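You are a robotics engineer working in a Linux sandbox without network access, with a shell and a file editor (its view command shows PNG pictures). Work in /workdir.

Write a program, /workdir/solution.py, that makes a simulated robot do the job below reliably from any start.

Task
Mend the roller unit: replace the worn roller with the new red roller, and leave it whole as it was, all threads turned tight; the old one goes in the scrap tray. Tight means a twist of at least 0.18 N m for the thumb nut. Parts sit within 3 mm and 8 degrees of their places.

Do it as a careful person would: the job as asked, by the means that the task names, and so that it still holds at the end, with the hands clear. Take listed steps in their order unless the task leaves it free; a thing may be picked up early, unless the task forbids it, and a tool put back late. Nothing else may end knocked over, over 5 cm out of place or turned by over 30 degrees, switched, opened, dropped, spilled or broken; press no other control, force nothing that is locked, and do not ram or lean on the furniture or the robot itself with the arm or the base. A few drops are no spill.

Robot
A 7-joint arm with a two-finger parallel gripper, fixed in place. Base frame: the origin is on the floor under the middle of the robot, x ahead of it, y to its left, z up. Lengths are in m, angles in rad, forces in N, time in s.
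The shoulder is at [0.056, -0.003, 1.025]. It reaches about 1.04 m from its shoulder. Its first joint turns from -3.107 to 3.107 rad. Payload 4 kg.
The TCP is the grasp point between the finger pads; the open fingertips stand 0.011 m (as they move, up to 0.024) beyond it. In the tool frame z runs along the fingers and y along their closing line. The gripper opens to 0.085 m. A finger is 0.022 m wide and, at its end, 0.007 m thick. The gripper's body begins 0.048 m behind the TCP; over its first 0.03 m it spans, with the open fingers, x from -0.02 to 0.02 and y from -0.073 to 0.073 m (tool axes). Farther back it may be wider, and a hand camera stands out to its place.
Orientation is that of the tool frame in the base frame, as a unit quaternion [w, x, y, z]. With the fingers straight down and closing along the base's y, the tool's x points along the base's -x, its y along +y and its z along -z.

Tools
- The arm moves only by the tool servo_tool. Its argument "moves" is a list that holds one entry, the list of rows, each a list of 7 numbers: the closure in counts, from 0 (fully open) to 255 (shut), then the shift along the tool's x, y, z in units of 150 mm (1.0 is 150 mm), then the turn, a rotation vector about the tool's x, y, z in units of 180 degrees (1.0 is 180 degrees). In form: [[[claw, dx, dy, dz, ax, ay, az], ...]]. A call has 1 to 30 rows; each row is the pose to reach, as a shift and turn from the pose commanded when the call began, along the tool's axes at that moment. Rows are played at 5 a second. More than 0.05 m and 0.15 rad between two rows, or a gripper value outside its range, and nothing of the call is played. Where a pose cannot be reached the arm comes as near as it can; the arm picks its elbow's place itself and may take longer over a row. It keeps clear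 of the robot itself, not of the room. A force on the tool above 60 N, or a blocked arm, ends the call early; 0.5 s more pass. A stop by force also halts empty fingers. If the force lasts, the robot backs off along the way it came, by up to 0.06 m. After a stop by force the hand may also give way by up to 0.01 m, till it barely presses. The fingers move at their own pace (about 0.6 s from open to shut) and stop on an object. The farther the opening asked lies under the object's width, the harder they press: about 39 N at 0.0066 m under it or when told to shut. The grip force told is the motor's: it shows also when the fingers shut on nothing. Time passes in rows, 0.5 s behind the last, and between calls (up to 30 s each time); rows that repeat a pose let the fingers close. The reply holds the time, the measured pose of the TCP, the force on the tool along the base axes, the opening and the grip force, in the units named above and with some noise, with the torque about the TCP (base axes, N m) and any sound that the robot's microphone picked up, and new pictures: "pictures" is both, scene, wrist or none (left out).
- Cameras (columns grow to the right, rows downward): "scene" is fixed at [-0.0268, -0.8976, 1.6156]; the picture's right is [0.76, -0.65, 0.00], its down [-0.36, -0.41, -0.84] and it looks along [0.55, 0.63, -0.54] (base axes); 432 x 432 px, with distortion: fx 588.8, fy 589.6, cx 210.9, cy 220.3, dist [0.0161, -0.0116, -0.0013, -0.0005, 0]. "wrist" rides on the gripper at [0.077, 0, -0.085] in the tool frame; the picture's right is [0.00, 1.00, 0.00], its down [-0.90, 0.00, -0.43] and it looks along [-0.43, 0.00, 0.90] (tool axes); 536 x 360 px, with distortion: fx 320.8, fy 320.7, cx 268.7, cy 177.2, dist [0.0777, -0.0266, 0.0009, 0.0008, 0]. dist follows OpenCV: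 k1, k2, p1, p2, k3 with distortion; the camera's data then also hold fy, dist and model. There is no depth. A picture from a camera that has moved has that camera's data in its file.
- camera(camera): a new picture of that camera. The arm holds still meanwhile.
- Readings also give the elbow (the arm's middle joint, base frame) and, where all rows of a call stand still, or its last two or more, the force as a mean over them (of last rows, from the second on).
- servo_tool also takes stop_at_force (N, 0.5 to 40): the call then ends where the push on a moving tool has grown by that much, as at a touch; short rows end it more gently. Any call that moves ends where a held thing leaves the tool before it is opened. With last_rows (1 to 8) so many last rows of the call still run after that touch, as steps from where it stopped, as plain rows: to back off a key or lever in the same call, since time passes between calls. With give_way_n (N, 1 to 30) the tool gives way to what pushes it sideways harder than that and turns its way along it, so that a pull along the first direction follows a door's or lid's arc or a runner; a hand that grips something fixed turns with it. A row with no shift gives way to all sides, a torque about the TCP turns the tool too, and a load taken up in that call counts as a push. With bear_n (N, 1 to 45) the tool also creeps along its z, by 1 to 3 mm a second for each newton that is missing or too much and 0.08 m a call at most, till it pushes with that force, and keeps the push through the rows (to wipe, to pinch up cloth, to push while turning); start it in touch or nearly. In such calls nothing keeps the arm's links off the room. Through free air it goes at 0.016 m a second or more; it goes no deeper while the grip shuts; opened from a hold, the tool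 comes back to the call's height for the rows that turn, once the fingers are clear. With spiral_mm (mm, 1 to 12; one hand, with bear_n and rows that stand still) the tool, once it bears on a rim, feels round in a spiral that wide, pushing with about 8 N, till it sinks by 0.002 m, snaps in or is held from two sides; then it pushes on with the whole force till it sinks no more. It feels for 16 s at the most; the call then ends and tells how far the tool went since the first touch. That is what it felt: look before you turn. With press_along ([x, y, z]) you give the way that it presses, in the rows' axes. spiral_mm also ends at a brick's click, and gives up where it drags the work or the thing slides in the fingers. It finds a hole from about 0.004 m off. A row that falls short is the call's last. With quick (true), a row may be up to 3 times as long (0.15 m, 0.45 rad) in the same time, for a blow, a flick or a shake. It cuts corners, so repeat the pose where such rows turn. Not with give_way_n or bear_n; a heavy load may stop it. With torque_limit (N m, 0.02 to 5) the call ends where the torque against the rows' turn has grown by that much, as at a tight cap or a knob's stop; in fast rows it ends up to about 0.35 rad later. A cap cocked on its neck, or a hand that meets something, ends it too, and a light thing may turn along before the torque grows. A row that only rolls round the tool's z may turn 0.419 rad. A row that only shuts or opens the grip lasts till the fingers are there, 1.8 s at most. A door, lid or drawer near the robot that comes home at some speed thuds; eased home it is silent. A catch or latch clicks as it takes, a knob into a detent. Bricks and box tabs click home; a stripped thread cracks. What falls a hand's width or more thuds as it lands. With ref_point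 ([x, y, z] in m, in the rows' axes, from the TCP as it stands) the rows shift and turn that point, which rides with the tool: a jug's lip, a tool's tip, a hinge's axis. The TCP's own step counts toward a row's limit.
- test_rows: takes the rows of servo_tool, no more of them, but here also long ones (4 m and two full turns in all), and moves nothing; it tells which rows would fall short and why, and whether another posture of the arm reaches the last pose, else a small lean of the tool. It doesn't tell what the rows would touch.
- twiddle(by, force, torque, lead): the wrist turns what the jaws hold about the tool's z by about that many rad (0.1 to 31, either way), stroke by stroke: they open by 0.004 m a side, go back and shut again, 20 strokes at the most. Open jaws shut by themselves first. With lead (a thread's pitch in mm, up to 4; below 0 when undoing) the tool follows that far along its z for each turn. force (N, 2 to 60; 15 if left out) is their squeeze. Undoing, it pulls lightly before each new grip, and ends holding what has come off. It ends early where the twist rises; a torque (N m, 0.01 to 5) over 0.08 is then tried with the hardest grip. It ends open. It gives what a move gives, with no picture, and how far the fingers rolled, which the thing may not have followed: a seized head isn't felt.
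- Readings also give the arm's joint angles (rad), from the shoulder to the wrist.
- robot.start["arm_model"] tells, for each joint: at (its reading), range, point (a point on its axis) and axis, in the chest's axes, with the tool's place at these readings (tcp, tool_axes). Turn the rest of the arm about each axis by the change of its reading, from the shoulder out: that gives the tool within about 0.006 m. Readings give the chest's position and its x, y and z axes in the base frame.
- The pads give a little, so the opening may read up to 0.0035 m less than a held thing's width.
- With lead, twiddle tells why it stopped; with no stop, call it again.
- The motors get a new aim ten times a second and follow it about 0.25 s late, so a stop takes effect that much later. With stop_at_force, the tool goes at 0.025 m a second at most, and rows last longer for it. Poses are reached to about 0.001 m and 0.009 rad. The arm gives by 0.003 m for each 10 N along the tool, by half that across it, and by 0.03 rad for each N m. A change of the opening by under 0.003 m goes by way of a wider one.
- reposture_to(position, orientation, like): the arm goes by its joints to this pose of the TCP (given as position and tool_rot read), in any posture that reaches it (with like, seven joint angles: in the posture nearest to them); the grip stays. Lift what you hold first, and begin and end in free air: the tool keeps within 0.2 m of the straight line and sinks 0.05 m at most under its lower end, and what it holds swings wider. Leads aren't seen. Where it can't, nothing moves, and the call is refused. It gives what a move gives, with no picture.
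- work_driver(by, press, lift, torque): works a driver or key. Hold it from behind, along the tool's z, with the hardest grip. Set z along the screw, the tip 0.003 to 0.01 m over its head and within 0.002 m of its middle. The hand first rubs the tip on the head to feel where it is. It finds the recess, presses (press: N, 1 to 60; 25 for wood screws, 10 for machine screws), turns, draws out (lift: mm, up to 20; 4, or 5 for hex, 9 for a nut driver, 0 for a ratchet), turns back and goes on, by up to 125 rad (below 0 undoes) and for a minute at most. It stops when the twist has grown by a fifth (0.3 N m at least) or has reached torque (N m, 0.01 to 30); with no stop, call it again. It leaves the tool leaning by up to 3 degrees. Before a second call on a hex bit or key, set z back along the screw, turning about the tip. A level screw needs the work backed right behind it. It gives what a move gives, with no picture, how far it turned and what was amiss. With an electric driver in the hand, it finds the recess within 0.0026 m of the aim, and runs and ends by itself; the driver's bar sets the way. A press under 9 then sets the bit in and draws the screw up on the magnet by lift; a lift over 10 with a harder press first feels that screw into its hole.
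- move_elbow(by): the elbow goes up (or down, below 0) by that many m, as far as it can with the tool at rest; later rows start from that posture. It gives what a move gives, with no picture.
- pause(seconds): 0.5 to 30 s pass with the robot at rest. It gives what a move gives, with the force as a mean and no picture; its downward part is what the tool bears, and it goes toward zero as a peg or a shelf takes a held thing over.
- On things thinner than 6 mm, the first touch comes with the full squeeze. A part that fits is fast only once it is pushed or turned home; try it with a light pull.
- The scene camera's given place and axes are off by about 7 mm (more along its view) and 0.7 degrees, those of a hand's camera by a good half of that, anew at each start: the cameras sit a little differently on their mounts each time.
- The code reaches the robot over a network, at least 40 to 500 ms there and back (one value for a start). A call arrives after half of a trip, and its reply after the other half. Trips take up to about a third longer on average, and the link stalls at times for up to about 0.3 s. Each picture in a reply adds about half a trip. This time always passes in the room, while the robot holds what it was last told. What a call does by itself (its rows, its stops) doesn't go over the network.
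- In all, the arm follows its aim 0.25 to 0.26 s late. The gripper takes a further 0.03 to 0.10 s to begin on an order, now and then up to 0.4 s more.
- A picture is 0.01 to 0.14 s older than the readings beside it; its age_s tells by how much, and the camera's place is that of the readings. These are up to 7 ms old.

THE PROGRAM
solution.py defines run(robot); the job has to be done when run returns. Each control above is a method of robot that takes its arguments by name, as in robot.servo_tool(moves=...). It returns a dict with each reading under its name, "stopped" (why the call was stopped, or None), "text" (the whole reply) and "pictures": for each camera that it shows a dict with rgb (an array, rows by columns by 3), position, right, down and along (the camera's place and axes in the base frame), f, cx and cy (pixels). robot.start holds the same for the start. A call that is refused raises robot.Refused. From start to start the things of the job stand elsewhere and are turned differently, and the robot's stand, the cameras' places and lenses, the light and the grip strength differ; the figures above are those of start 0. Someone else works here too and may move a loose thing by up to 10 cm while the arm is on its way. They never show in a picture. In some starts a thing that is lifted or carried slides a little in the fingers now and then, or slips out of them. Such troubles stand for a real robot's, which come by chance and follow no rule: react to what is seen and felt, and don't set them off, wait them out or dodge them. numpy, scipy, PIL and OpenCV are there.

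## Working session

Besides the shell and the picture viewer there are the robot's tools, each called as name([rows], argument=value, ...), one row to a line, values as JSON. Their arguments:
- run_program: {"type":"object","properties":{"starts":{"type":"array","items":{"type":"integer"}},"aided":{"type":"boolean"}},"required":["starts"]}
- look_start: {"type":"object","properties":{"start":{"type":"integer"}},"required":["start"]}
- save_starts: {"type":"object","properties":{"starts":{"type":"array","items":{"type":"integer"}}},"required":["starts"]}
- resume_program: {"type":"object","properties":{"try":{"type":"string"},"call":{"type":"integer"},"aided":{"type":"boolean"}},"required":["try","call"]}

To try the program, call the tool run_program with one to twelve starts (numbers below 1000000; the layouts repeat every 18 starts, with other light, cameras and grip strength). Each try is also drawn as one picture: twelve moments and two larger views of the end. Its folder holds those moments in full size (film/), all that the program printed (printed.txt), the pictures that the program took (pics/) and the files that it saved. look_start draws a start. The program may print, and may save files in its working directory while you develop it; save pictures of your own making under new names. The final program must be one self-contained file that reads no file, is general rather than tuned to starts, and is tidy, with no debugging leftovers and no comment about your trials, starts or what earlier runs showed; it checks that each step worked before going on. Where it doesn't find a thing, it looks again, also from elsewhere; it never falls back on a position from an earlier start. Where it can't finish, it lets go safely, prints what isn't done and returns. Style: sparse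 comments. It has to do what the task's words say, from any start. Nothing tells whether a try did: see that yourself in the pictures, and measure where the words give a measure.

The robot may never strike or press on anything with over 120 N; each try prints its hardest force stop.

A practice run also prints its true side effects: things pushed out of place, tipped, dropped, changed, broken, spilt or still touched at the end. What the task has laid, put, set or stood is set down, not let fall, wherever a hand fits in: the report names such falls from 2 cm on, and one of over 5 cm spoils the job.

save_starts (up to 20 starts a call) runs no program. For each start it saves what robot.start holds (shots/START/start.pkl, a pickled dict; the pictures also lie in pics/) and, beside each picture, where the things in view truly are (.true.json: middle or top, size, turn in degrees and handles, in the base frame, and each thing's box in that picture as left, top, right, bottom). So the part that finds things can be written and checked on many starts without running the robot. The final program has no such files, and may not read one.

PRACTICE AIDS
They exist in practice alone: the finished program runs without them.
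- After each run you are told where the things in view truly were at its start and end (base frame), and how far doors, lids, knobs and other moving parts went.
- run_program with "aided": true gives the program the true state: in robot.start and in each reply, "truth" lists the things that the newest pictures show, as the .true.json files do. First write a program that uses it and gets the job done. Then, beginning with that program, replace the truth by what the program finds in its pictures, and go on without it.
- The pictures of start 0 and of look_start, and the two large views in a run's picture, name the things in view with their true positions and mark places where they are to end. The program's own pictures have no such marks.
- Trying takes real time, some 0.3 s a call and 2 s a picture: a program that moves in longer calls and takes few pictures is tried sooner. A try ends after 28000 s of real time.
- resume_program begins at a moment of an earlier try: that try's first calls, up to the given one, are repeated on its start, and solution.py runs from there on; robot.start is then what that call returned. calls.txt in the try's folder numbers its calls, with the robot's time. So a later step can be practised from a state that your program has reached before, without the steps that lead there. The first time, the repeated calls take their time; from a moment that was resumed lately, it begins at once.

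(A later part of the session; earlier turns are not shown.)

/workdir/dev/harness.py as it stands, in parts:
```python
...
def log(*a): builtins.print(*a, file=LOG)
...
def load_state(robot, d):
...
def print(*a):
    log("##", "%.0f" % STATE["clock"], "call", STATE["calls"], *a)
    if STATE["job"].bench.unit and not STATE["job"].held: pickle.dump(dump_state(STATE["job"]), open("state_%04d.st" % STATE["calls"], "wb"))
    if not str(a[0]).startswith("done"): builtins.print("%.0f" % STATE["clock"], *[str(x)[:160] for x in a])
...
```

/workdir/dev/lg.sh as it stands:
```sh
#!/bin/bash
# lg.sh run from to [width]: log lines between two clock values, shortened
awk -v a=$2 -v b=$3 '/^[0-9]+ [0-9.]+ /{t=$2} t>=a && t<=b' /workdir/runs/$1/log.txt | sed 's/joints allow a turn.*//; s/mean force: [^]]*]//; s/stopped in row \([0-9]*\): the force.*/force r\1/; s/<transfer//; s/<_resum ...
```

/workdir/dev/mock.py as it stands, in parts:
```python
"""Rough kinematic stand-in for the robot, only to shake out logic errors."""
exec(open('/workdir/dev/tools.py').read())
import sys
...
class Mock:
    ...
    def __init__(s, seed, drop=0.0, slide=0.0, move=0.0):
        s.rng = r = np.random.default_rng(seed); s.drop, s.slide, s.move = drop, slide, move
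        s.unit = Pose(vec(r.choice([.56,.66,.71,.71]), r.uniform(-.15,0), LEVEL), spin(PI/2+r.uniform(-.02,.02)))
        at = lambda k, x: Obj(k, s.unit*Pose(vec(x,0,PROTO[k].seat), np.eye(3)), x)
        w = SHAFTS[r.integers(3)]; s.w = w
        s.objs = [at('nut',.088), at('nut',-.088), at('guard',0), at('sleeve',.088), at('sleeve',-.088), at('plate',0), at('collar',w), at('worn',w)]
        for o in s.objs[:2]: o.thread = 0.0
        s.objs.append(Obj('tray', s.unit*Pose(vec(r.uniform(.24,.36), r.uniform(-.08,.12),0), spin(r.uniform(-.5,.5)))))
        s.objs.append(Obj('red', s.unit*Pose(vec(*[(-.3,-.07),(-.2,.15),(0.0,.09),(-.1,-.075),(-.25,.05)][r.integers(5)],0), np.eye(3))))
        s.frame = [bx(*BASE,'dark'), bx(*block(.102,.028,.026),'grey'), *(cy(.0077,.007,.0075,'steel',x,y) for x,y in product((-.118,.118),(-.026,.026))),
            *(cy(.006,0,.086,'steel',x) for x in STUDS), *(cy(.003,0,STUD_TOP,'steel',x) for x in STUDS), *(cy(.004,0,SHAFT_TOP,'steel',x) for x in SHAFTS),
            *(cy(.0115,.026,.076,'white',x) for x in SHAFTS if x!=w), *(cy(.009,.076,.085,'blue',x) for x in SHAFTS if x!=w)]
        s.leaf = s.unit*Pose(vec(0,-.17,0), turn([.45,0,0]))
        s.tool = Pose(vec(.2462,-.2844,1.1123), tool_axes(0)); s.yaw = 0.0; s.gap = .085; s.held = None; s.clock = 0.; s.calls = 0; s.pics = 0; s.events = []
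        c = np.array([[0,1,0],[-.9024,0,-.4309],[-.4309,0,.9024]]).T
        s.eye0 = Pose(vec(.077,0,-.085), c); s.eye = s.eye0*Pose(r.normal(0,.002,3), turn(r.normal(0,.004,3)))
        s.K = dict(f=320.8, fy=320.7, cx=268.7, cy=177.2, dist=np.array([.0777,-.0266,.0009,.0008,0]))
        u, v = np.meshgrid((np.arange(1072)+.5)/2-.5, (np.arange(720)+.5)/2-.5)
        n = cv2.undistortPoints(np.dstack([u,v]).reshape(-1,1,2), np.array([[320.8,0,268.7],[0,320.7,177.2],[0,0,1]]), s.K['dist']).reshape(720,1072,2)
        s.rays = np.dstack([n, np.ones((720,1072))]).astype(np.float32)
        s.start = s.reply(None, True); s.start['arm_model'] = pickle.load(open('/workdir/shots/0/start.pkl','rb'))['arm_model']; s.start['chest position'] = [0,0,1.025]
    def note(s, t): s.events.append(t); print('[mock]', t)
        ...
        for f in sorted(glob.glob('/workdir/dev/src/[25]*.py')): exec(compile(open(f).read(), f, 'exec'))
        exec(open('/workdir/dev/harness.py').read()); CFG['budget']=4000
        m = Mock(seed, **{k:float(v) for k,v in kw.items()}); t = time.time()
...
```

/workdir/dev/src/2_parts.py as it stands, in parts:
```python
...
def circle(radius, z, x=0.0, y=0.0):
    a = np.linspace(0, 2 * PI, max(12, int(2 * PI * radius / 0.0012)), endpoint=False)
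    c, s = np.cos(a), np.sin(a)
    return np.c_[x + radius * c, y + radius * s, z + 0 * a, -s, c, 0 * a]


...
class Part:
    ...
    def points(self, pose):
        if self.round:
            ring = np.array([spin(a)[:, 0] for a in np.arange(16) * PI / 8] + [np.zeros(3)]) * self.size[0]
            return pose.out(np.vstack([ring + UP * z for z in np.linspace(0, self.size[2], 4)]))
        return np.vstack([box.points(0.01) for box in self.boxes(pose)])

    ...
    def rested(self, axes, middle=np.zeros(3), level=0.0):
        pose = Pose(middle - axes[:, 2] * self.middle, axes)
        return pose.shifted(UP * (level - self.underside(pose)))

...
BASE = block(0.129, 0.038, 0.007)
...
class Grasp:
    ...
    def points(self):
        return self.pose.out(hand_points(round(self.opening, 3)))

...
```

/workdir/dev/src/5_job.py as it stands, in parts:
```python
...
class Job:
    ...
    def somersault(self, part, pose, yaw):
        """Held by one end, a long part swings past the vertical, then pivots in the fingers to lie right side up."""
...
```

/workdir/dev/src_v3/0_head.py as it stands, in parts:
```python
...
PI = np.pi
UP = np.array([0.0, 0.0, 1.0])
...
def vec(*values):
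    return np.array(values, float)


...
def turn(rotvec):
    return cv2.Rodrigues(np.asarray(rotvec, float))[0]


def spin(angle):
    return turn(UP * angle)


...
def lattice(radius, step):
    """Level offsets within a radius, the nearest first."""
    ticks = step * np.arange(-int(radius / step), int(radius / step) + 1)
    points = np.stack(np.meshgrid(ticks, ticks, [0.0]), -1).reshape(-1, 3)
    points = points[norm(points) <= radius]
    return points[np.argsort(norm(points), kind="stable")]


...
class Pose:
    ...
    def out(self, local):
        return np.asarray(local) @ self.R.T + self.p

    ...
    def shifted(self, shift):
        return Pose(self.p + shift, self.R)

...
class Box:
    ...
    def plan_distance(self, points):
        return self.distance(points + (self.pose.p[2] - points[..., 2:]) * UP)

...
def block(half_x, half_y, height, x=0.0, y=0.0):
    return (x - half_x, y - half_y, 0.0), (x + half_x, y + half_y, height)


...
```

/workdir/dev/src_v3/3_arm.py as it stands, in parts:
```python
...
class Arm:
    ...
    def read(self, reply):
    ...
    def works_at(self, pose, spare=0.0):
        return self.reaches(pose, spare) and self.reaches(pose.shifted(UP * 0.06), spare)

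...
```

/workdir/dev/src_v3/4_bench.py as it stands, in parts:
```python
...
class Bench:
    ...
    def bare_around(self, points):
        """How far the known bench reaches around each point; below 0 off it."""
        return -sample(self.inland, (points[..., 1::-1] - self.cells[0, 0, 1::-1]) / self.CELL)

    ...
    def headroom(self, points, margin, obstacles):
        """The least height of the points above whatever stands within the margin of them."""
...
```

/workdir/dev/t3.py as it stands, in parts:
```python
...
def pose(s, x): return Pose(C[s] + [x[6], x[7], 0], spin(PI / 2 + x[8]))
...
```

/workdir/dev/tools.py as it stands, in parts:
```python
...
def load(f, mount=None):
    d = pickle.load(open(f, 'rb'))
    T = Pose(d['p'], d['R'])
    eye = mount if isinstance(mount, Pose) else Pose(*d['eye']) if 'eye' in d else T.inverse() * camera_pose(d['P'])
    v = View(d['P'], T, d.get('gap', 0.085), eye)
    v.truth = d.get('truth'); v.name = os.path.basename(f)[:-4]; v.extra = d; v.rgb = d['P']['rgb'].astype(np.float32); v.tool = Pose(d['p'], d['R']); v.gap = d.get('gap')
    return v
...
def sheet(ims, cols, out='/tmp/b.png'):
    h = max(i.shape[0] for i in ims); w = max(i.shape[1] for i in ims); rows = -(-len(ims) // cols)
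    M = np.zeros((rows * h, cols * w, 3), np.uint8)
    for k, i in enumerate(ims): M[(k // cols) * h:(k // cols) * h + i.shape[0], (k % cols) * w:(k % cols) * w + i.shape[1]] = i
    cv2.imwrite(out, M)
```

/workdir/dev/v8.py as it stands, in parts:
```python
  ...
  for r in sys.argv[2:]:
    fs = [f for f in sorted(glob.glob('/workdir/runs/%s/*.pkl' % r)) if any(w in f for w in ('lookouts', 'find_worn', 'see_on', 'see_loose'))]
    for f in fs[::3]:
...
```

```bash
cd /workdir; dev/lg.sh 028_start10 296 324 260 | tail -22
```

```text
119 298.8 feel<lower<set_down<stand_up 13 {'saf': 4} [0.4978, 0.1113, 0.7727] yaw 1.576 tilt 0.958 J[0.9 1.2 0.4 1.4 0.4 1.3 -2.4] F [0.1, 0.9, -0.1] gap 0.0279 36.7 
120 301.3 feel<lower<set_down<stand_up 13 {'saf': 3} [0.4985, 0.1118, 0.7627] yaw 1.576 tilt 0.958 J[0.9 1.2 0.4 1.4 0.4 1.3 -2.4] F [0.5, 0.3, -0.2] gap 0.0279 36.8 STOP force r10
121 302.5 fingers<let_go<set_down<stand_up 2  [0.4985, 0.1117, 0.7627] yaw 1.576 tilt 0.958 J[0.9 1.2 0.4 1.4 0.4 1.3 -2.4] F [-0.6, 1.0, -0.3] gap 0.0397 0.1 
122 304.3 feel<let_go<set_down<stand_up 6 {'saf': 20} [0.4982, 0.1118, 0.7875] yaw 1.576 tilt 0.958 J[0.9 1.1 0.4 1.4 0.4 1.3 -2.4] F [-0.5, -0.5, -0.5] gap 0.0397 0.1 
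123 305.8 fingers<spread<see_loose<locate 2  [0.4982, 0.1118, 0.7875] yaw 1.576 tilt 0.958 J[0.9 1.1 0.4 1.4 0.4 1.3 -2.4] F [0.2, 0.8, -0.5] gap 0.0403 0.1 
124 311.4 travel<see_loose<locate 24  [0.4985, 0.1014, 0.8225] yaw -2.410 tilt 0.252 J[0.8 0.7 1.0 2.1 1.9 -0.9 -1.5] F [0.9, 0.0, 0.9] gap 0.0403 0.0 
125 313.8 travel<see_loose<locate 9  [0.4988, 0.0976, 0.8202] yaw -1.572 tilt 0.003 J[0.8 0.8 1.0 1.8 2.3 -1.0 -1.1] F [0.5, 0.0, 0.2] gap 0.0403 0.0 
126 314.6 look<see_loose<locate 1  [0.4988, 0.0975, 0.8202] yaw -1.574 tilt 0.003 J[0.8 0.8 1.0 1.8 2.3 -1.0 -1.1] F [0.1, 0.4, 0.8] gap 0.0403 0.1 
   PIC 016_see_loose
     ev see_loose left thumb nut 0.87 [0.4991 0.097  0.74  ] h 0.005 up 1.00
## 315 call 126 done: take off the left thumb nut
127 320.2 travel<see_on_studs<locate 24  [0.6505, -0.0361, 0.8931] yaw 2.452 tilt 0.002 J[0.4 1.4 2.0 1.2 1.6 -2.0 -3.1] F [1.3, 1.4, 0.8] gap 0.0403 0.2  out of reach, approached as far as the arm can: row 23 (row 23: joint 7 at its end (1 is at the shoulder)
## 320 call 127 right thumb nut: the arm falls short
128 321.2 travel<see_on_studs<locate 11  [0.6503, -0.0358, 0.8958] yaw 2.454 tilt 0.002 J[0.5 1.4 1.9 1.2 1.6 -2.0 -3.1] F [-0.3, -1.3, -0.2] gap 0.0403 0.0  out of reach, approached as far as the arm can: row 2 (row 2: joint 7 at its end (1 is at the shoulder
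## 321 call 128 right thumb nut: the arm falls short
129 322.2 travel<see_on_studs<locate 11  [0.6501, -0.0357, 0.8978] yaw 2.454 tilt 0.002 J[0.5 1.4 1.9 1.2 1.6 -2.0 -3.1] F [0.0, -1.3, -0.1] gap 0.0403 0.0  out of reach, approached as far as the arm can: row 2 (row 2: joint 7 at its end (1 is at the shoulder)
## 322 call 129 right thumb nut: the arm falls short
130 323.3 travel<see_on_studs<locate 11  [0.6502, -0.0358, 0.8987] yaw 2.454 tilt 0.002 J[0.5 1.4 1.9 1.2 1.6 -2.0 -3.1] F [-0.1, 0.6, -0.4] gap 0.0403 0.1  out of reach, approached as far as the arm can: row 2 (row 2: joint 7 at its end (1 is at the shoulder)
## 323 call 130 right thumb nut: the arm falls short
```

```bash
cd /workdir; dev/lg.sh 028_start16 510 572 200 | sed 's/J\[[^]]*\]//' | grep -v "^[0-9]* [0-9.]* look\|fingers<spread"; echo; dev/lg.sh 028_start11 773 845 200 | sed 's/J\[[^]]*\]//' | grep -v "^[0-9]* [0-9.]* look\|fingers<spread"; grep PIC runs/028_start16/log.txt | tail -1 | grep -o "top plate[^;]*;\|finger guard[^;]*;"; grep PIC runs/028_start11/log.txt | tail -1 | grep -o "top plate[^;]*;\|finger guard[^;]*;"
```

```text
212 511.0 feel<lift<pick 11 {'saf': 8} [0.6102, -0.1492, 0.8914] yaw 1.576 tilt 0.004  F [-0.4, 0.2, -2.4] gap 0.0562 36.0 
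## DROP top plate row 2 of 18
213 515.3 travel<set_down<park 8  [0.5535, -0.1498, 0.8903] yaw 1.578 tilt 0.002  F [0.1, 0.2, -0.1] gap 0.0 28.5 
## 515 call 213 top plate: it slipped out of the fingers
215 518.7 travel<lookouts<search_long<locate 6  [0.5548, -0.1491, 0.9583] yaw 1.578 tilt 0.002  F [-0.3, 0.1, 0.1] gap 0.0854 0.1 
   PIC 027_lookouts
217 523.6 travel<lookouts<search_long<locate 17  [0.5526, -0.1504, 0.9594] yaw 3.140 tilt 0.002  F [1.2, 0.4, 0.3] gap 0.0854 0.1 
   PIC 028_lookouts
219 528.5 travel<lookouts<search_long<locate 17  [0.5542, -0.1496, 0.9595] yaw -1.568 tilt 0.000  F [0.4, 0.2, -0.2] gap 0.0854 0.1 
   PIC 029_lookouts
     ev tumbled top plate 0.93 [ 0.4839 -0.1616  0.7571] h 1.875 tilt 170
222 541.0 travel<close_on<pick<stand_up 24  [0.4921, -0.1617, 0.8156] yaw 2.203 tilt 0.026  F [-0.3, -0.8, -1.6] gap 0.0703 0.0 
223 542.5 travel<close_on<pick<stand_up 4  [0.4833, -0.1643, 0.8142] yaw 1.876 tilt 0.031  F [0.8, 0.5, 0.9] gap 0.0703 0.1 
224 545.3 feel<close_on<pick<stand_up 11 {'saf': 6} [0.4834, -0.1619, 0.7696] yaw 1.879 tilt 0.030  F [1.3, 0.2, 0.3] gap 0.0703 0.1 
225 546.1 settle<close_on<pick<stand_up 1  [0.4838, -0.1634, 0.7698] yaw 1.876 tilt 0.031  F [0.3, 0.1, -0.1] gap 0.0703 0.0 
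226 548.0 fingers<close_on<pick<stand_up 2  [0.4836, -0.1635, 0.7697] yaw 1.867 tilt 0.029  F [-0.7, -0.7, -0.7] gap 0.0579 36.0 
227 549.9 feel<lift<pick<stand_up 6 {'saf': 8} [0.4836, -0.1633, 0.7907] yaw 1.867 tilt 0.029  F [-0.4, 0.6, -2.5] gap 0.0579 35.4 
## 550 call 227 Stopped: there is no room for the top plate
## 550 call 227 Not done: take off the top plate; tell which roller is worn; take off the thrust collar; put the worn roller in the scrap tray; fit the red roller; fit the thrust collar; fit the top p
228 560.9 feel<withdraw 17 {'saf': 3} [0.4825, -0.1647, 0.7698] yaw 1.867 tilt 0.029  F [0.4, 0.2, 0.2] gap 0.0579 35.7 STOP force r9
229 562.0 fingers<withdraw 2  [0.483, -0.1637, 0.7699] yaw 1.867 tilt 0.029  F [-0.4, -1.1, -0.3] gap 0.0699 0.1 
230 567.5 feel<rise<withdraw 24 {'saf': 20} [0.4832, -0.1625, 0.8889] yaw 1.867 tilt 0.029  F [-0.2, 0.2, 0.1] gap 0.0699 0.1 

288 774.0 feel<lift<pick 11 {'saf': 8} [0.5591, -0.1497, 0.8891] yaw 1.576 tilt 0.004  F [-0.1, 0.4, -1.2] gap 0.0559 31.5 
## DROP top plate row 2 of 20
289 779.3 travel<set_down<park 8  [0.504, -0.155, 0.8888] yaw 1.576 tilt 0.003  F [-0.3, 0.4, 0.3] gap 0.0002 22.8 
## 779 call 289 top plate: it slipped out of the fingers
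291 783.5 travel<lookouts<search_long<locate 6  [0.5038, -0.155, 0.9607] yaw 1.576 tilt 0.003  F [0.0, 0.7, -0.4] gap 0.0852 0.0 
   PIC 036_lookouts
293 789.4 travel<lookouts<search_long<locate 17  [0.5033, -0.1542, 0.9607] yaw -3.140 tilt 0.006  F [0.5, 0.0, 0.2] gap 0.0852 0.1 
   PIC 037_lookouts
295 795.4 travel<lookouts<search_long<locate 17  [0.5042, -0.1548, 0.9607] yaw -1.571 tilt 0.004  F [-0.3, 0.7, -0.4] gap 0.0852 0.0 
   PIC 038_lookouts
     ev tumbled top plate 0.97 [ 0.4262 -0.1691  0.7497] h 1.568 tilt 179
298 808.0 travel<close_on<pick<stand_up 24  [0.4423, -0.1644, 0.8133] yaw 2.217 tilt 0.002  F [0.8, 0.4, 0.2] gap 0.0703 0.0 
299 810.4 travel<close_on<pick<stand_up 7  [0.4255, -0.1689, 0.8144] yaw 1.568 tilt 0.002  F [-0.4, -0.3, 0.1] gap 0.0703 0.1 
300 814.0 feel<close_on<pick<stand_up 13 {'saf': 6} [0.4255, -0.1697, 0.7664] yaw 1.568 tilt 0.004  F [-0.1, 0.3, -0.7] gap 0.0703 0.0 
301 815.2 settle<close_on<pick<stand_up 1  [0.4265, -0.1693, 0.7657] yaw 1.568 tilt 0.002  F [0.1, -0.4, 0.0] gap 0.0703 0.0 
302 816.9 fingers<close_on<pick<stand_up 2  [0.4263, -0.1693, 0.7657] yaw 1.568 tilt 0.002  F [-0.3, 0.1, -0.1] gap 0.056 31.9 
303 819.0 feel<lift<pick<stand_up 6 {'saf': 8} [0.4261, -0.1694, 0.7854] yaw 1.568 tilt 0.002  F [0.7, -0.1, -2.2] gap 0.056 31.2 
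## 819 call 303 Stopped: there is no room for the top plate
## 819 call 303 Not done: take off the top plate; tell which roller is worn; take off the thrust collar; put the worn roller in the scrap tray; fit the red roller; fit the thrust collar; fit the top p
304 831.1 feel<withdraw 16 {'saf': 3} [0.427, -0.1691, 0.7657] yaw 1.568 tilt 0.002  F [-0.4, -0.1, -0.1] gap 0.056 32.0 STOP force r9
305 832.7 fingers<withdraw 2  [0.427, -0.169, 0.7657] yaw 1.568 tilt 0.002  F [0.0, 0.0, -0.5] gap 0.0675 0.1 
306 838.5 feel<rise<withdraw 24 {'saf': 20} [0.4262, -0.1688, 0.8853] yaw 1.568 tilt 0.004  F [0.5, -0.1, 0.8] gap 0.0675 0.1 
307 843.6 feel<rise<withdraw 21 {'saf': 20} [0.4262, -0.1693, 0.9899] yaw 1.568 tilt 0.002  F [-0.3, -0.2, -0.9] gap 0.0675 0.1 
top plate [0.484, -0.161, 0.756] y-73.0 t171;
finger guard [0.491, -0.153, 0.75] y-82.0 t0;
top plate [0.426, -0.169, 0.749] y-90.0 t179;
finger guard [0.35, -0.15, 0.75] y-90.0 t0;
```

```bash
cd /workdir; python3 - <<'E'
import glob,re,numpy as np
for f in sorted(glob.glob('runs/02[5-8]*/log.txt')):
    J=np.array([[float(x) for x in m.split()] for m in re.findall(r'J\[([^]]*)\]',open(f).read())][2:])
    print(f[5:17], ' '.join('%.1f..%.1f'%(a,b) for a,b in zip(J.min(0),J.max(0))), 'flipped', (J[:,5]<0).sum(), 'j6<.3', (J[:,5]<0.3).sum())
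E
cat > /tmp/a.py <<'E'
exec(open('/workdir/dev/tools.py').read())
os.chdir('/tmp'); exec(open('/workdir/dev/harness.py').read())
import sys
class Rb:
    Refused=Exception
    start=pickle.load(open('/workdir/shots/0/start.pkl','rb'))
ims=[]
for st,c,h in (('028_start16/state_0213.st',(0.4839,-0.1616),1.875),('028_start11/state_0289.st',(0.4262,-0.1691),1.568)):
    job=load_state(Rb(),pickle.load(open('/workdir/runs/'+st,'rb'))); b=job.bench; part=job.plate
    part.pose=part.rested(spin(h)@turn([PI,0,0]),vec(*c,0),b.level); part.lost=False
    obstacles=b.obstacles(part)+[Box(b.unit,*block(0.104,0.03,0.126))]
    spots=b.unit.out([*part.berth,0])+lattice(0.8,0.025); spots=spots[b.bare_around(spots)>0.04]
    for q in range(8):
        rest=part.rested(spin(b.unit.heading+q*PI/4)@turn([PI,0,0]))
        gs=job.somersault(part,rest,rest.heading); hand=np.vstack([g.points() for g in gs]); body=part.points(rest)+UP*.001
        w=np.array([all(job.arm.works_at(g.pose.shifted(s),0.08) for g in gs) for s in spots])
        ok=[s for s in spots[w] if Box(b.unit,*BASE).plan_distance(body+s).min()>0.028 and b.headroom(body+s,.02,obstacles)>0 and b.headroom(hand+s,.012,obstacles)>-.001]
        im=np.dstack([(b.inland<0)*90]*3).astype(np.uint8)
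        for o in obstacles: im[o.plan_distance(b.cells+UP*b.level)<0.002]=(0,0,255)
        for S,col in ((spots[w],(255,120,0)),(ok,(0,255,0))):
            for s in S: cv2.circle(im,(int((s[1]+.8)/.004),int((s[0]-.1)/.004)),1,col,-1)
        im=im[::-1,::-1][40:,30:350].copy(); cv2.putText(im,'%s yaw %.0f: %d'%(st[4:11],np.degrees(rest.heading),len(ok)),(3,12),0,.4,(0,255,255),1); ims.append(im)
sheet(ims,4)
E
time python3 /tmp/a.py
```

```text
025_start14/ -1.4..0.6 0.3..1.3 -1.3..1.1 0.2..2.1 -0.9..1.0 0.4..1.9 -2.1..1.5 flipped 0 j6<.3 0
025_start4/l -1.6..0.6 0.3..1.3 -1.8..1.1 0.2..2.3 -0.9..1.2 0.3..1.9 -2.4..2.1 flipped 0 j6<.3 0
025_start6/l -1.1..1.2 0.0..1.2 -1.3..1.0 0.3..2.0 -0.9..0.8 0.4..1.8 -2.3..2.1 flipped 0 j6<.3 0
025_start9/l -1.3..0.8 0.4..1.6 -1.2..1.1 0.3..2.1 -1.2..1.4 0.3..1.9 -2.1..2.0 flipped 0 j6<.3 0
026_start9/l -0.5..1.4 0.5..1.5 0.1..1.3 1.1..1.8 -1.0..0.4 0.6..1.6 -2.0..2.1 flipped 0 j6<.3 0
027_start9/l -1.1..1.1 0.6..1.4 -0.4..1.0 0.7..1.9 -1.1..0.5 0.4..1.8 -1.6..2.4 flipped 0 j6<.3 0
028_start1/l -1.2..0.6 0.4..1.5 -1.2..1.1 0.3..2.1 -0.9..1.2 0.4..1.8 -2.1..1.9 flipped 0 j6<.3 0
028_start10/ -0.7..0.9 0.4..1.4 -1.1..2.0 0.2..2.1 -0.8..2.3 -2.0..1.9 -3.1..1.8 flipped 17 j6<.3 17
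028_start11/ -1.4..0.6 0.3..1.5 -1.3..1.2 0.3..2.3 -0.9..1.4 0.3..1.8 -2.3..2.2 flipped 0 j6<.3 0
028_start13/ -1.3..0.6 0.4..1.3 -1.2..1.0 0.3..1.9 -0.9..0.9 0.5..1.9 -2.6..1.6 flipped 0 j6<.3 0
028_start15/ -1.0..0.6 0.3..1.3 -1.3..1.1 0.3..2.2 -0.9..1.1 0.2..1.8 -2.1..1.9 flipped 0 j6<.3 3
028_start16/ -1.3..0.6 0.4..1.1 -1.3..1.2 0.3..2.1 -0.9..1.1 0.4..1.9 -2.1..1.7 flipped 0 j6<.3 0
028_start17/ -1.1..1.2 0.3..1.5 -1.3..1.3 0.3..2.1 -1.1..1.1 0.2..1.9 -2.3..1.8 flipped 0 j6<.3 1
028_start2/l -1.4..1.4 0.4..1.2 -1.5..1.5 0.3..2.3 -1.1..1.3 0.3..1.9 -2.7..1.5 flipped 0 j6<.3 0
real	0m13.976s
user	0m12.086s
sys	0m1.545s
```

View /tmp/b.png

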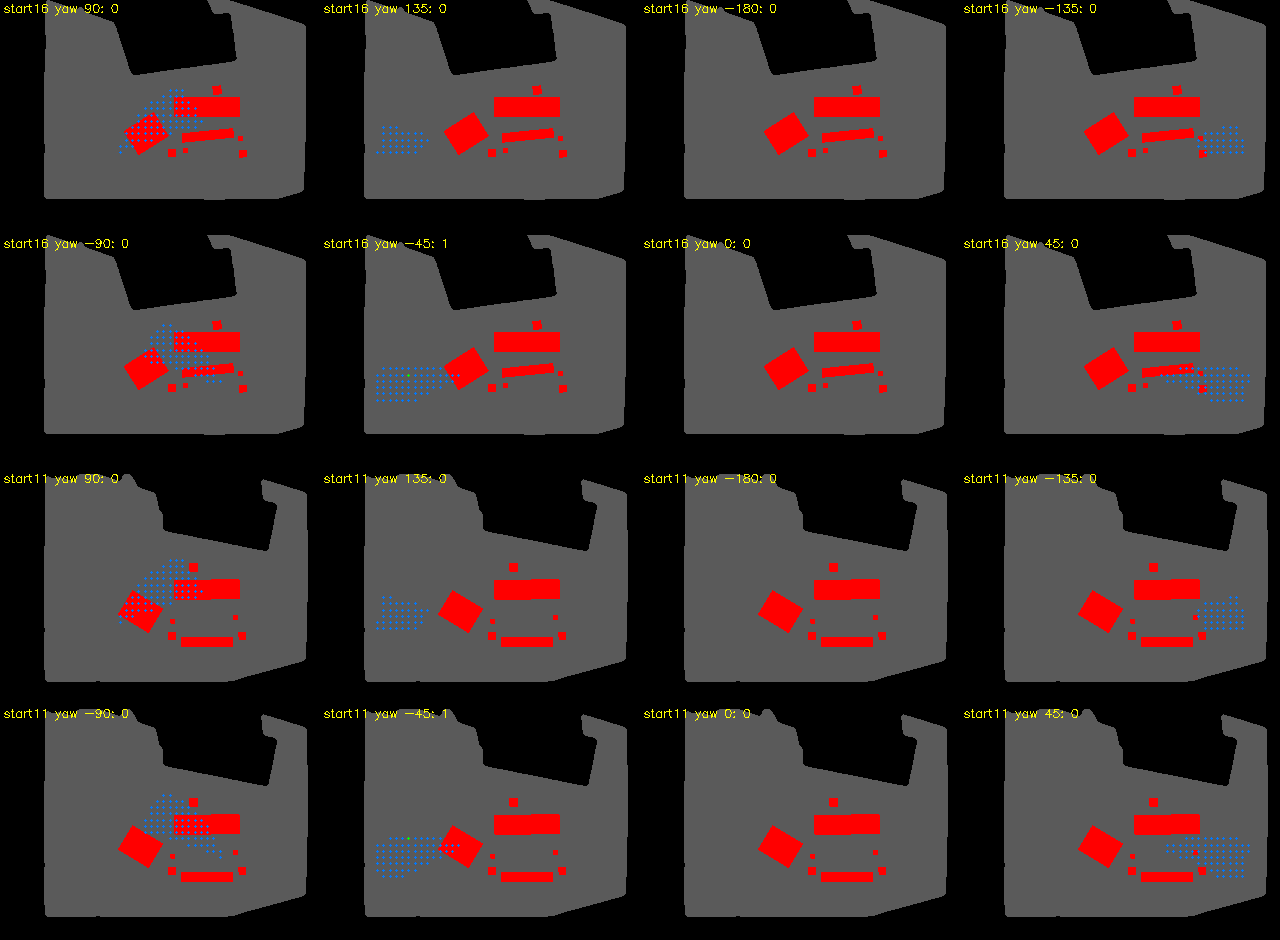

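```bash
cd /workdir; wc -l dev/src/*.py; cat dev/src/0_head.py dev/src/3_arm.py
```

```text
  165 dev/src/0_head.py
  194 dev/src/1_view.py
  405 dev/src/2_parts.py
  150 dev/src/3_arm.py
   68 dev/src/4_bench.py
  807 dev/src/5_job.py
 1789 total
"""Replace the worn roller of the roller unit.

The unit is stripped onto the bench and built up again in the leaflet's order.
Parts are found by fitting their outlines to pictures of the hand camera, whose
mounting error is measured on the unit itself.
"""
from contextlib import suppress
from dataclasses import dataclass, replace
from functools import cache, cached_property
from itertools import product
from typing import Callable

import cv2
import numpy as np
from scipy.optimize import least_squares
from scipy.spatial.transform import Rotation

PI = np.pi
UP = np.array([0.0, 0.0, 1.0])


class Trouble(Exception):
    """The job cannot go on."""


class Mishap(Trouble):
    """A step went wrong and may be tried again."""


class Slip(Mishap):
    """The held part has left the fingers."""


# ---------------------------------------------------------------- geometry

def vec(*values):
    return np.array(values, float)


def norm(v):
    return np.linalg.norm(v, axis=-1)


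def turn(rotvec):
    return cv2.Rodrigues(np.asarray(rotvec, float))[0]


def spin(angle):
    return turn(UP * angle)


def rotvec_of(matrix):
    return Rotation.from_matrix(matrix).as_rotvec()


def wrap(angle, period=2 * PI):
    return (angle + period / 2) % period - period / 2


def lattice(radius, step):
    """Level offsets within a radius, the nearest first."""
    ticks = step * np.arange(-int(radius / step), int(radius / step) + 1)
    points = np.stack(np.meshgrid(ticks, ticks, [0.0]), -1).reshape(-1, 3)
    points = points[norm(points) <= radius]
    return points[np.argsort(norm(points), kind="stable")]


@dataclass
class Pose:
    p: np.ndarray
    R: np.ndarray

    def out(self, local):
        return np.asarray(local) @ self.R.T + self.p

    def into(self, world):
        return (np.asarray(world) - self.p) @ self.R

    def __mul__(self, other):
        return Pose(self.out(other.p), self.R @ other.R)

    def inverse(self):
        return Pose(-self.p @ self.R, self.R.T)

    def shifted(self, shift):
        return Pose(self.p + shift, self.R)

    def way_to(self, other, step):
        """Poses up to the other one, at most this angle apart."""
        angles = rotvec_of(self.R.T @ other.R)
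        shares = np.linspace(0, 1, 2 + int(norm(angles) / step))[1:]
        return [Pose(self.p + k * (other.p - self.p), self.R @ turn(k * angles)) for k in shares]

    @property
    def heading(self):
        return float(np.arctan2(self.R[1, 0], self.R[0, 0]))


class Box:
    def __init__(self, frame, low, high):
        low, high = vec(*low), vec(*high)
        self.pose, self.half = Pose(frame.out((low + high) / 2), frame.R), np.abs(high - low) / 2
        self.top = self.pose.p[2] + np.abs(frame.R[2]) @ self.half

    def distance(self, points):
        d = np.abs(self.pose.into(points)) - self.half
        return norm(np.maximum(d, 0)) + np.minimum(d.max(-1), 0)

    def plan_distance(self, points):
        return self.distance(points + (self.pose.p[2] - points[..., 2:]) * UP)

    def hides(self, eye, points):
        a = self.pose.into(eye)
        d = self.pose.into(points) - a + 1e-12
        t0, t1 = (-self.half - a) / d, (self.half - a) / d
        enter, leave = np.minimum(t0, t1).max(-1), np.maximum(t0, t1).min(-1)
        return (enter < leave) & (leave > 0) & (enter < 1 - 0.002 / norm(d))

    def points(self, step):
        ticks = [np.linspace(-h, h, 2 + int(2 * h / step)) for h in self.half]
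        return self.pose.out(np.stack(np.meshgrid(*ticks), -1).reshape(-1, 3))


def block(half_x, half_y, height, x=0.0, y=0.0):
    return (x - half_x, y - half_y, 0.0), (x + half_x, y + half_y, height)


# ---------------------------------------------------------------- the hand

WIDEST = 0.0855
ORIGIN = Pose(np.zeros(3), np.eye(3))


def tool_axes(yaw, pitch=0.0):
    """Fingers down. At yaw 0 they close along y; pitch lifts the camera's side."""
    return spin(yaw) @ turn([0, pitch, 0]) @ np.diag([-1.0, 1.0, -1.0])


def yaw_of(axes):
    return float(np.arctan2(-axes[0, 1], axes[1, 1]))


def fingertip(gap):
    """How far the fingertips stand beyond the TCP."""
    return float(np.interp(gap, [0, 0.016, 0.032, 0.045, 0.057, 0.07, 0.085],
                           [0.024, 0.0242, 0.0233, 0.0218, 0.0198, 0.0165, 0.011]))


@cache
def hand_points(gap):
    """Points that fill the fingers, gripper, wrist and camera, in the tool frame."""
    h, tip = gap / 2, fingertip(gap)
    # z, inner y, outer y, half thickness
    sections = np.array([(-0.25, 0, 0.047, 0.047), (-0.1, 0, 0.066, 0.04),
                         (-0.063, 0, 0.064 + h / 5, 0.038), (-0.048, 0, 0.05 + h / 1.8, 0.02),
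                         (tip - 0.047, h, h + 0.031, 0.02), (tip - 0.037, h, h + 0.017, 0.011),
                         (tip - 0.008, h, h + 0.012, 0.011), (tip, h, h + 0.0075, 0.011)])
    points = [Box(ORIGIN, (0.04, -0.045, -0.11), (0.1, 0.045, -0.07)).points(0.02)]
    for z in np.r_[-0.25:-0.1:0.03, sections[1:, 0], tip - vec(0.004, 0.015, 0.025, 0.054)]:
        inner, outer, thick = (np.interp(z, sections[:, 0], column) for column in sections.T[1:])
        x, y = np.linspace(-thick, thick, 3 + int(thick / 0.005)), np.linspace(inner, outer, 3 + int(thick / 0.007))
        points.append(np.stack(np.meshgrid(x, np.r_[y, -y], z), -1).reshape(-1, 3))
    return np.vstack(points)


# ---------------------------------------------------------------- the arm

SHUT = 0.0
SWING = 1.9     # how far the wrist turns either way from its middle with the elbow at rest


class Arm:
    """Moves are paths of states: position, unwrapped yaw, and tilt from the vertical."""

    def __init__(self, robot):
        self.robot = robot
        model = robot.start["arm_model"]
        shoulder, elbow, wrist = np.array(model["point"])[1::2]
        self.shoulder = shoulder + robot.start["chest position"]
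        self.upper_arm, self.forearm = norm(elbow - shoulder), norm(wrist - elbow)
        self.reach = self.upper_arm + self.forearm - 0.008
        self.hand_length = norm(wrist - model["tcp"])
        self.holding = 0.0
        self.read(robot.start)
        self.opening = self.gap
        self.eye = self.pose.inverse() * camera_pose(robot.start["pictures"]["wrist"])

    def read(self, reply):
        w, x, y, z = reply["tool_rot"]
        self.reply, self.gap = reply, reply["finger_gap"]
        self.pose = self.aim = Pose(vec(*reply["position"]), Rotation.from_quat([x, y, z, w]).as_matrix())
        self.now = self.state(self.pose, reply["joint angles"][6])
        if self.holding and (self.gap < 0.4 * self.holding or "left the tool" in str(reply.get("stopped"))):
            self.holding = 0.0
            raise Slip("it slipped out of the fingers")
        return reply.get("stopped")

    def middle_yaw(self, position):
        x, y, _ = position - self.shoulder
        return PI + np.arctan2(y, x)

    def state(self, pose, wrist=0.0):
        near = self.middle_yaw(pose.p) + wrist
        yaw = near + wrap(yaw_of(pose.R) - near)
        return np.r_[pose.p, yaw, rotvec_of(tool_axes(yaw).T @ pose.R)]

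    @staticmethod
    def pose_of(state):
        return Pose(state[:3], tool_axes(state[3]) @ turn(state[4:]))

    def wrist(self, pose):
        return pose.out(-UP * self.hand_length) - self.shoulder

    def reaches(self, pose, spare=0.0):
        """Whether the pose is within the joints' ranges with the elbow up, by this angle at least."""
        wrist = self.wrist(pose)
        span = norm(wrist)
        if not 0.26 + 0.2 * spare < span <= self.reach - 0.1 * spare or wrist[0] < 0.1:
            return False
        across = vec(-wrist[1], wrist[0], 0) / norm(wrist[:2])
        droop = np.arccos((self.forearm ** 2 + span ** 2 - self.upper_arm ** 2) / (2 * self.forearm * span))
        forearm = turn(across * droop) @ wrist / span
        hinge = np.cross(forearm, pose.R[:, 2])
        hinge /= norm(hinge) + 1e-9
        angles = np.arccos(np.clip([hinge @ across, forearm @ pose.R[:, 2], -hinge @ pose.R[:, 1]], -1, 1))
        return bool((angles + spare < (1.4, 2.0, 2.75)).all())

    def works_at(self, pose, spare=0.0):
        return self.reaches(pose, spare) and self.reaches(pose.shifted(UP * 0.06), spare)

    def leaned(self, pose):
        """The pose, with the fingers pointing outwards as far as it takes to reach it."""
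        axis = spin(self.middle_yaw(pose.p))[:, 1]
        for angle in np.arange(0, 0.8, 0.01):
            lean = Pose(pose.p, turn(axis * angle) @ pose.R)
            if norm(self.wrist(lean)) <= self.reach:
                break
        return lean

    def play(self, steps, **options):
        """Each step is a shift and a turn from the last aim."""
        claw = float(np.clip(255 * (1 - self.opening / WIDEST), 0, 255))
        rows = [[claw, *map(float, shift / 0.15), *map(float, angles / PI)] for shift, angles in steps]
        aim = self.aim * Pose(steps[-1][0], turn(steps[-1][1]))
        stopped = self.read(self.robot.servo_tool(moves=[rows], **options))
        # The arm misses each aim a little differently, so the aim is followed rather than read.
        miss = aim.inverse() * self.pose
        if not stopped and "bear_n" not in options and norm(miss.p) < 0.003 and norm(rotvec_of(miss.R)) < 0.02:
            trust = 0.4 * np.any(steps)
            self.aim = aim * Pose(trust * miss.p, turn(trust * rotvec_of(miss.R)))
        return stopped

    def stay(self, count=1, **options):
        return self.play([(np.zeros(3), np.zeros(3))] * count, **options)

    def follow(self, states, step=0.025, **options):
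        """Returns why the arm stopped early, if it did."""
        path = [self.pose]
        for a, b in zip([self.now, *states], states):
            count = np.ceil(max(1, norm(b[:3] - a[:3]) / step, norm(b[3:] - a[3:]) / 0.12))
            for state in np.linspace(a, b, int(count) + 1)[1:]:
                pose = self.leaned(self.pose_of(state))
                path += path[-1].way_to(pose, 0.125)
        for first in range(1, len(path), 24):
            poses = path[first:first + 24]
            steps = [self.aim.inverse() * pose for pose in poses]
            stopped = self.play([(s.p, rotvec_of(s.R)) for s in steps], **options)
            if stopped:
                return stopped
            if norm(self.pose.p - poses[-1].p) > 0.012 or norm(rotvec_of(self.pose.R.T @ poses[-1].R)) > 0.03:
                raise Mishap("the arm falls short")
        return None

    def feel(self, goal, force, step=0.002):
        """Move till the goal or a touch; True at a touch."""
        return bool(self.follow([self.state(goal, self.now[3] - self.middle_yaw(goal.p))], step, stop_at_force=force))

    def rise(self, height):
        self.feel(self.pose.shifted(UP * height), 20, 0.005)

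    def settle(self, goal):
        for _ in range(3):
            if norm(self.pose.p - goal.p) < 0.0008 and norm(rotvec_of(self.pose.R.T @ goal.R)) < 0.008:
                return
            if self.follow([self.state(goal)], 0.01):
                raise Mishap("the hand met something")

    def fingers(self, opening):
        self.holding = 0.0
        if opening != self.opening:
            self.opening = opening
            self.stay(2)

    def roll(self, yaw, opening, rise=0.0, **options):
        """Set the fingers, then turn them to this yaw about their own axis."""
        shares = np.linspace(0, 1, 2 + int(abs(yaw - self.now[3]) / 0.41))[int(opening == self.opening):]
        self.opening = opening
        return self.play([(-UP * rise * k, UP * (self.now[3] - yaw) * k) for k in shares], **options)

    def look(self):
        self.stay(pictures="wrist")
        return View(self.reply["pictures"]["wrist"], self.pose, self.gap, self.eye)

    def unfold(self, position):
        """Take up the working posture: elbow up, with the wrist free to turn either way."""
        x, y, z, w = Rotation.from_matrix(tool_axes(PI / 2)).as_quat()
        self.read(self.robot.reposture_to(position=list(position), orientation=[float(q) for q in (w, x, y, z)],
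                                          like=[0.0, 0.3, 0.0, 1.3, 0.0, 1.5, -1.57]))

    def twiddle(self, **options):
        stopped = self.read(self.robot.twiddle(**options))
        self.opening = self.gap
        return stopped
```

```bash
cd /workdir; cat dev/src/4_bench.py
```

```text
# ---------------------------------------------------------------- the bench

class Bench:
    """What stands where. Ground never seen as bare bench counts as a steep, high obstacle."""

    CELL = 0.004

    def __init__(self, level):
        self.level = level
        self.unit = None
        self.parts = []
        self.fixed = []
        self.cells = np.stack(np.meshgrid(np.arange(0.1, 1.2, self.CELL), np.arange(-0.8, 0.8, self.CELL), [0.0],
                                          indexing="ij"), -1)[:, :, 0]
        self.inland = np.full(self.cells.shape[:2], -1.0, np.float32)

    def chart(self, views):
        points = self.cells + UP * self.level
        bare = np.max([sample(view.colour["bench"], view.project(points)) for view in views], axis=0) > 0.9
        for box in self.obstacles():
            bare |= box.plan_distance(points) < 0.025
        bare = cv2.medianBlur(bare.astype(np.uint8), 5)
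        self.inland = self.CELL * (cv2.distanceTransform(1 - bare, cv2.DIST_L2, 5)
                                   - cv2.distanceTransform(bare, cv2.DIST_L2, 5))

    def bare_around(self, points):
        """How far the known bench reaches around each point; below 0 off it."""
        return -sample(self.inland, (points[..., 1::-1] - self.cells[0, 0, 1::-1]) / self.CELL)

    def obstacles(self, without=None):
        placed = [part for part in self.parts if part is not without and part.pose and not part.lost]
        return self.fixed + [box for part in placed for box in part.boxes(part.pose)]

    def headroom(self, points, margin, obstacles):
        """The least height of the points above whatever stands within the margin of them."""
        ground = self.level + np.clip(4 * (margin - self.bare_around(points)), 0, 0.29)
        for box in obstacles:
            near = (points[..., 2] < box.top + 0.05) & (norm((points - box.pose.p)[..., :2]) < norm(box.half) + margin)
            near[near] = box.plan_distance(points[near]) < margin
            ground[near] = np.maximum(ground[near], box.top)
        return (points[..., 2] - ground).min(-1)

    def places(self, part, near, radius, step):
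        """Where the part could rest: on the bench, or on any broad flat top."""
        obstacles = self.obstacles(part)
        grid = lattice(radius, step) + vec(near[0], near[1], self.level)
        places = [grid[self.bare_around(grid) > -0.01]]
        for box in obstacles:
            if part.round and box.half[0] > 0.05 and box.half[1] > 0.015:
                places.append(grid[box.plan_distance(grid) < 0] + UP * (box.top - self.level))
        places = np.vstack(places)
        for box in obstacles:
            places = places[box.distance(places + UP * 0.003) > 0.002]
        return places

    def search_spots(self, near):
        """Spots over the open bench from which all of it can be seen, the nearest first."""
        spots = [vec(*near[:2], self.level)]
        grid = spots[0] + lattice(0.9, 0.025)
        for spot in grid[self.bare_around(grid) > 0.1]:
            if norm(spots - spot).min() > 0.14:
                spots.append(spot)
        return spots

    def seat(self, part):
        return self.unit * Pose(vec(part.station, 0, part.seat), np.eye(3))
```

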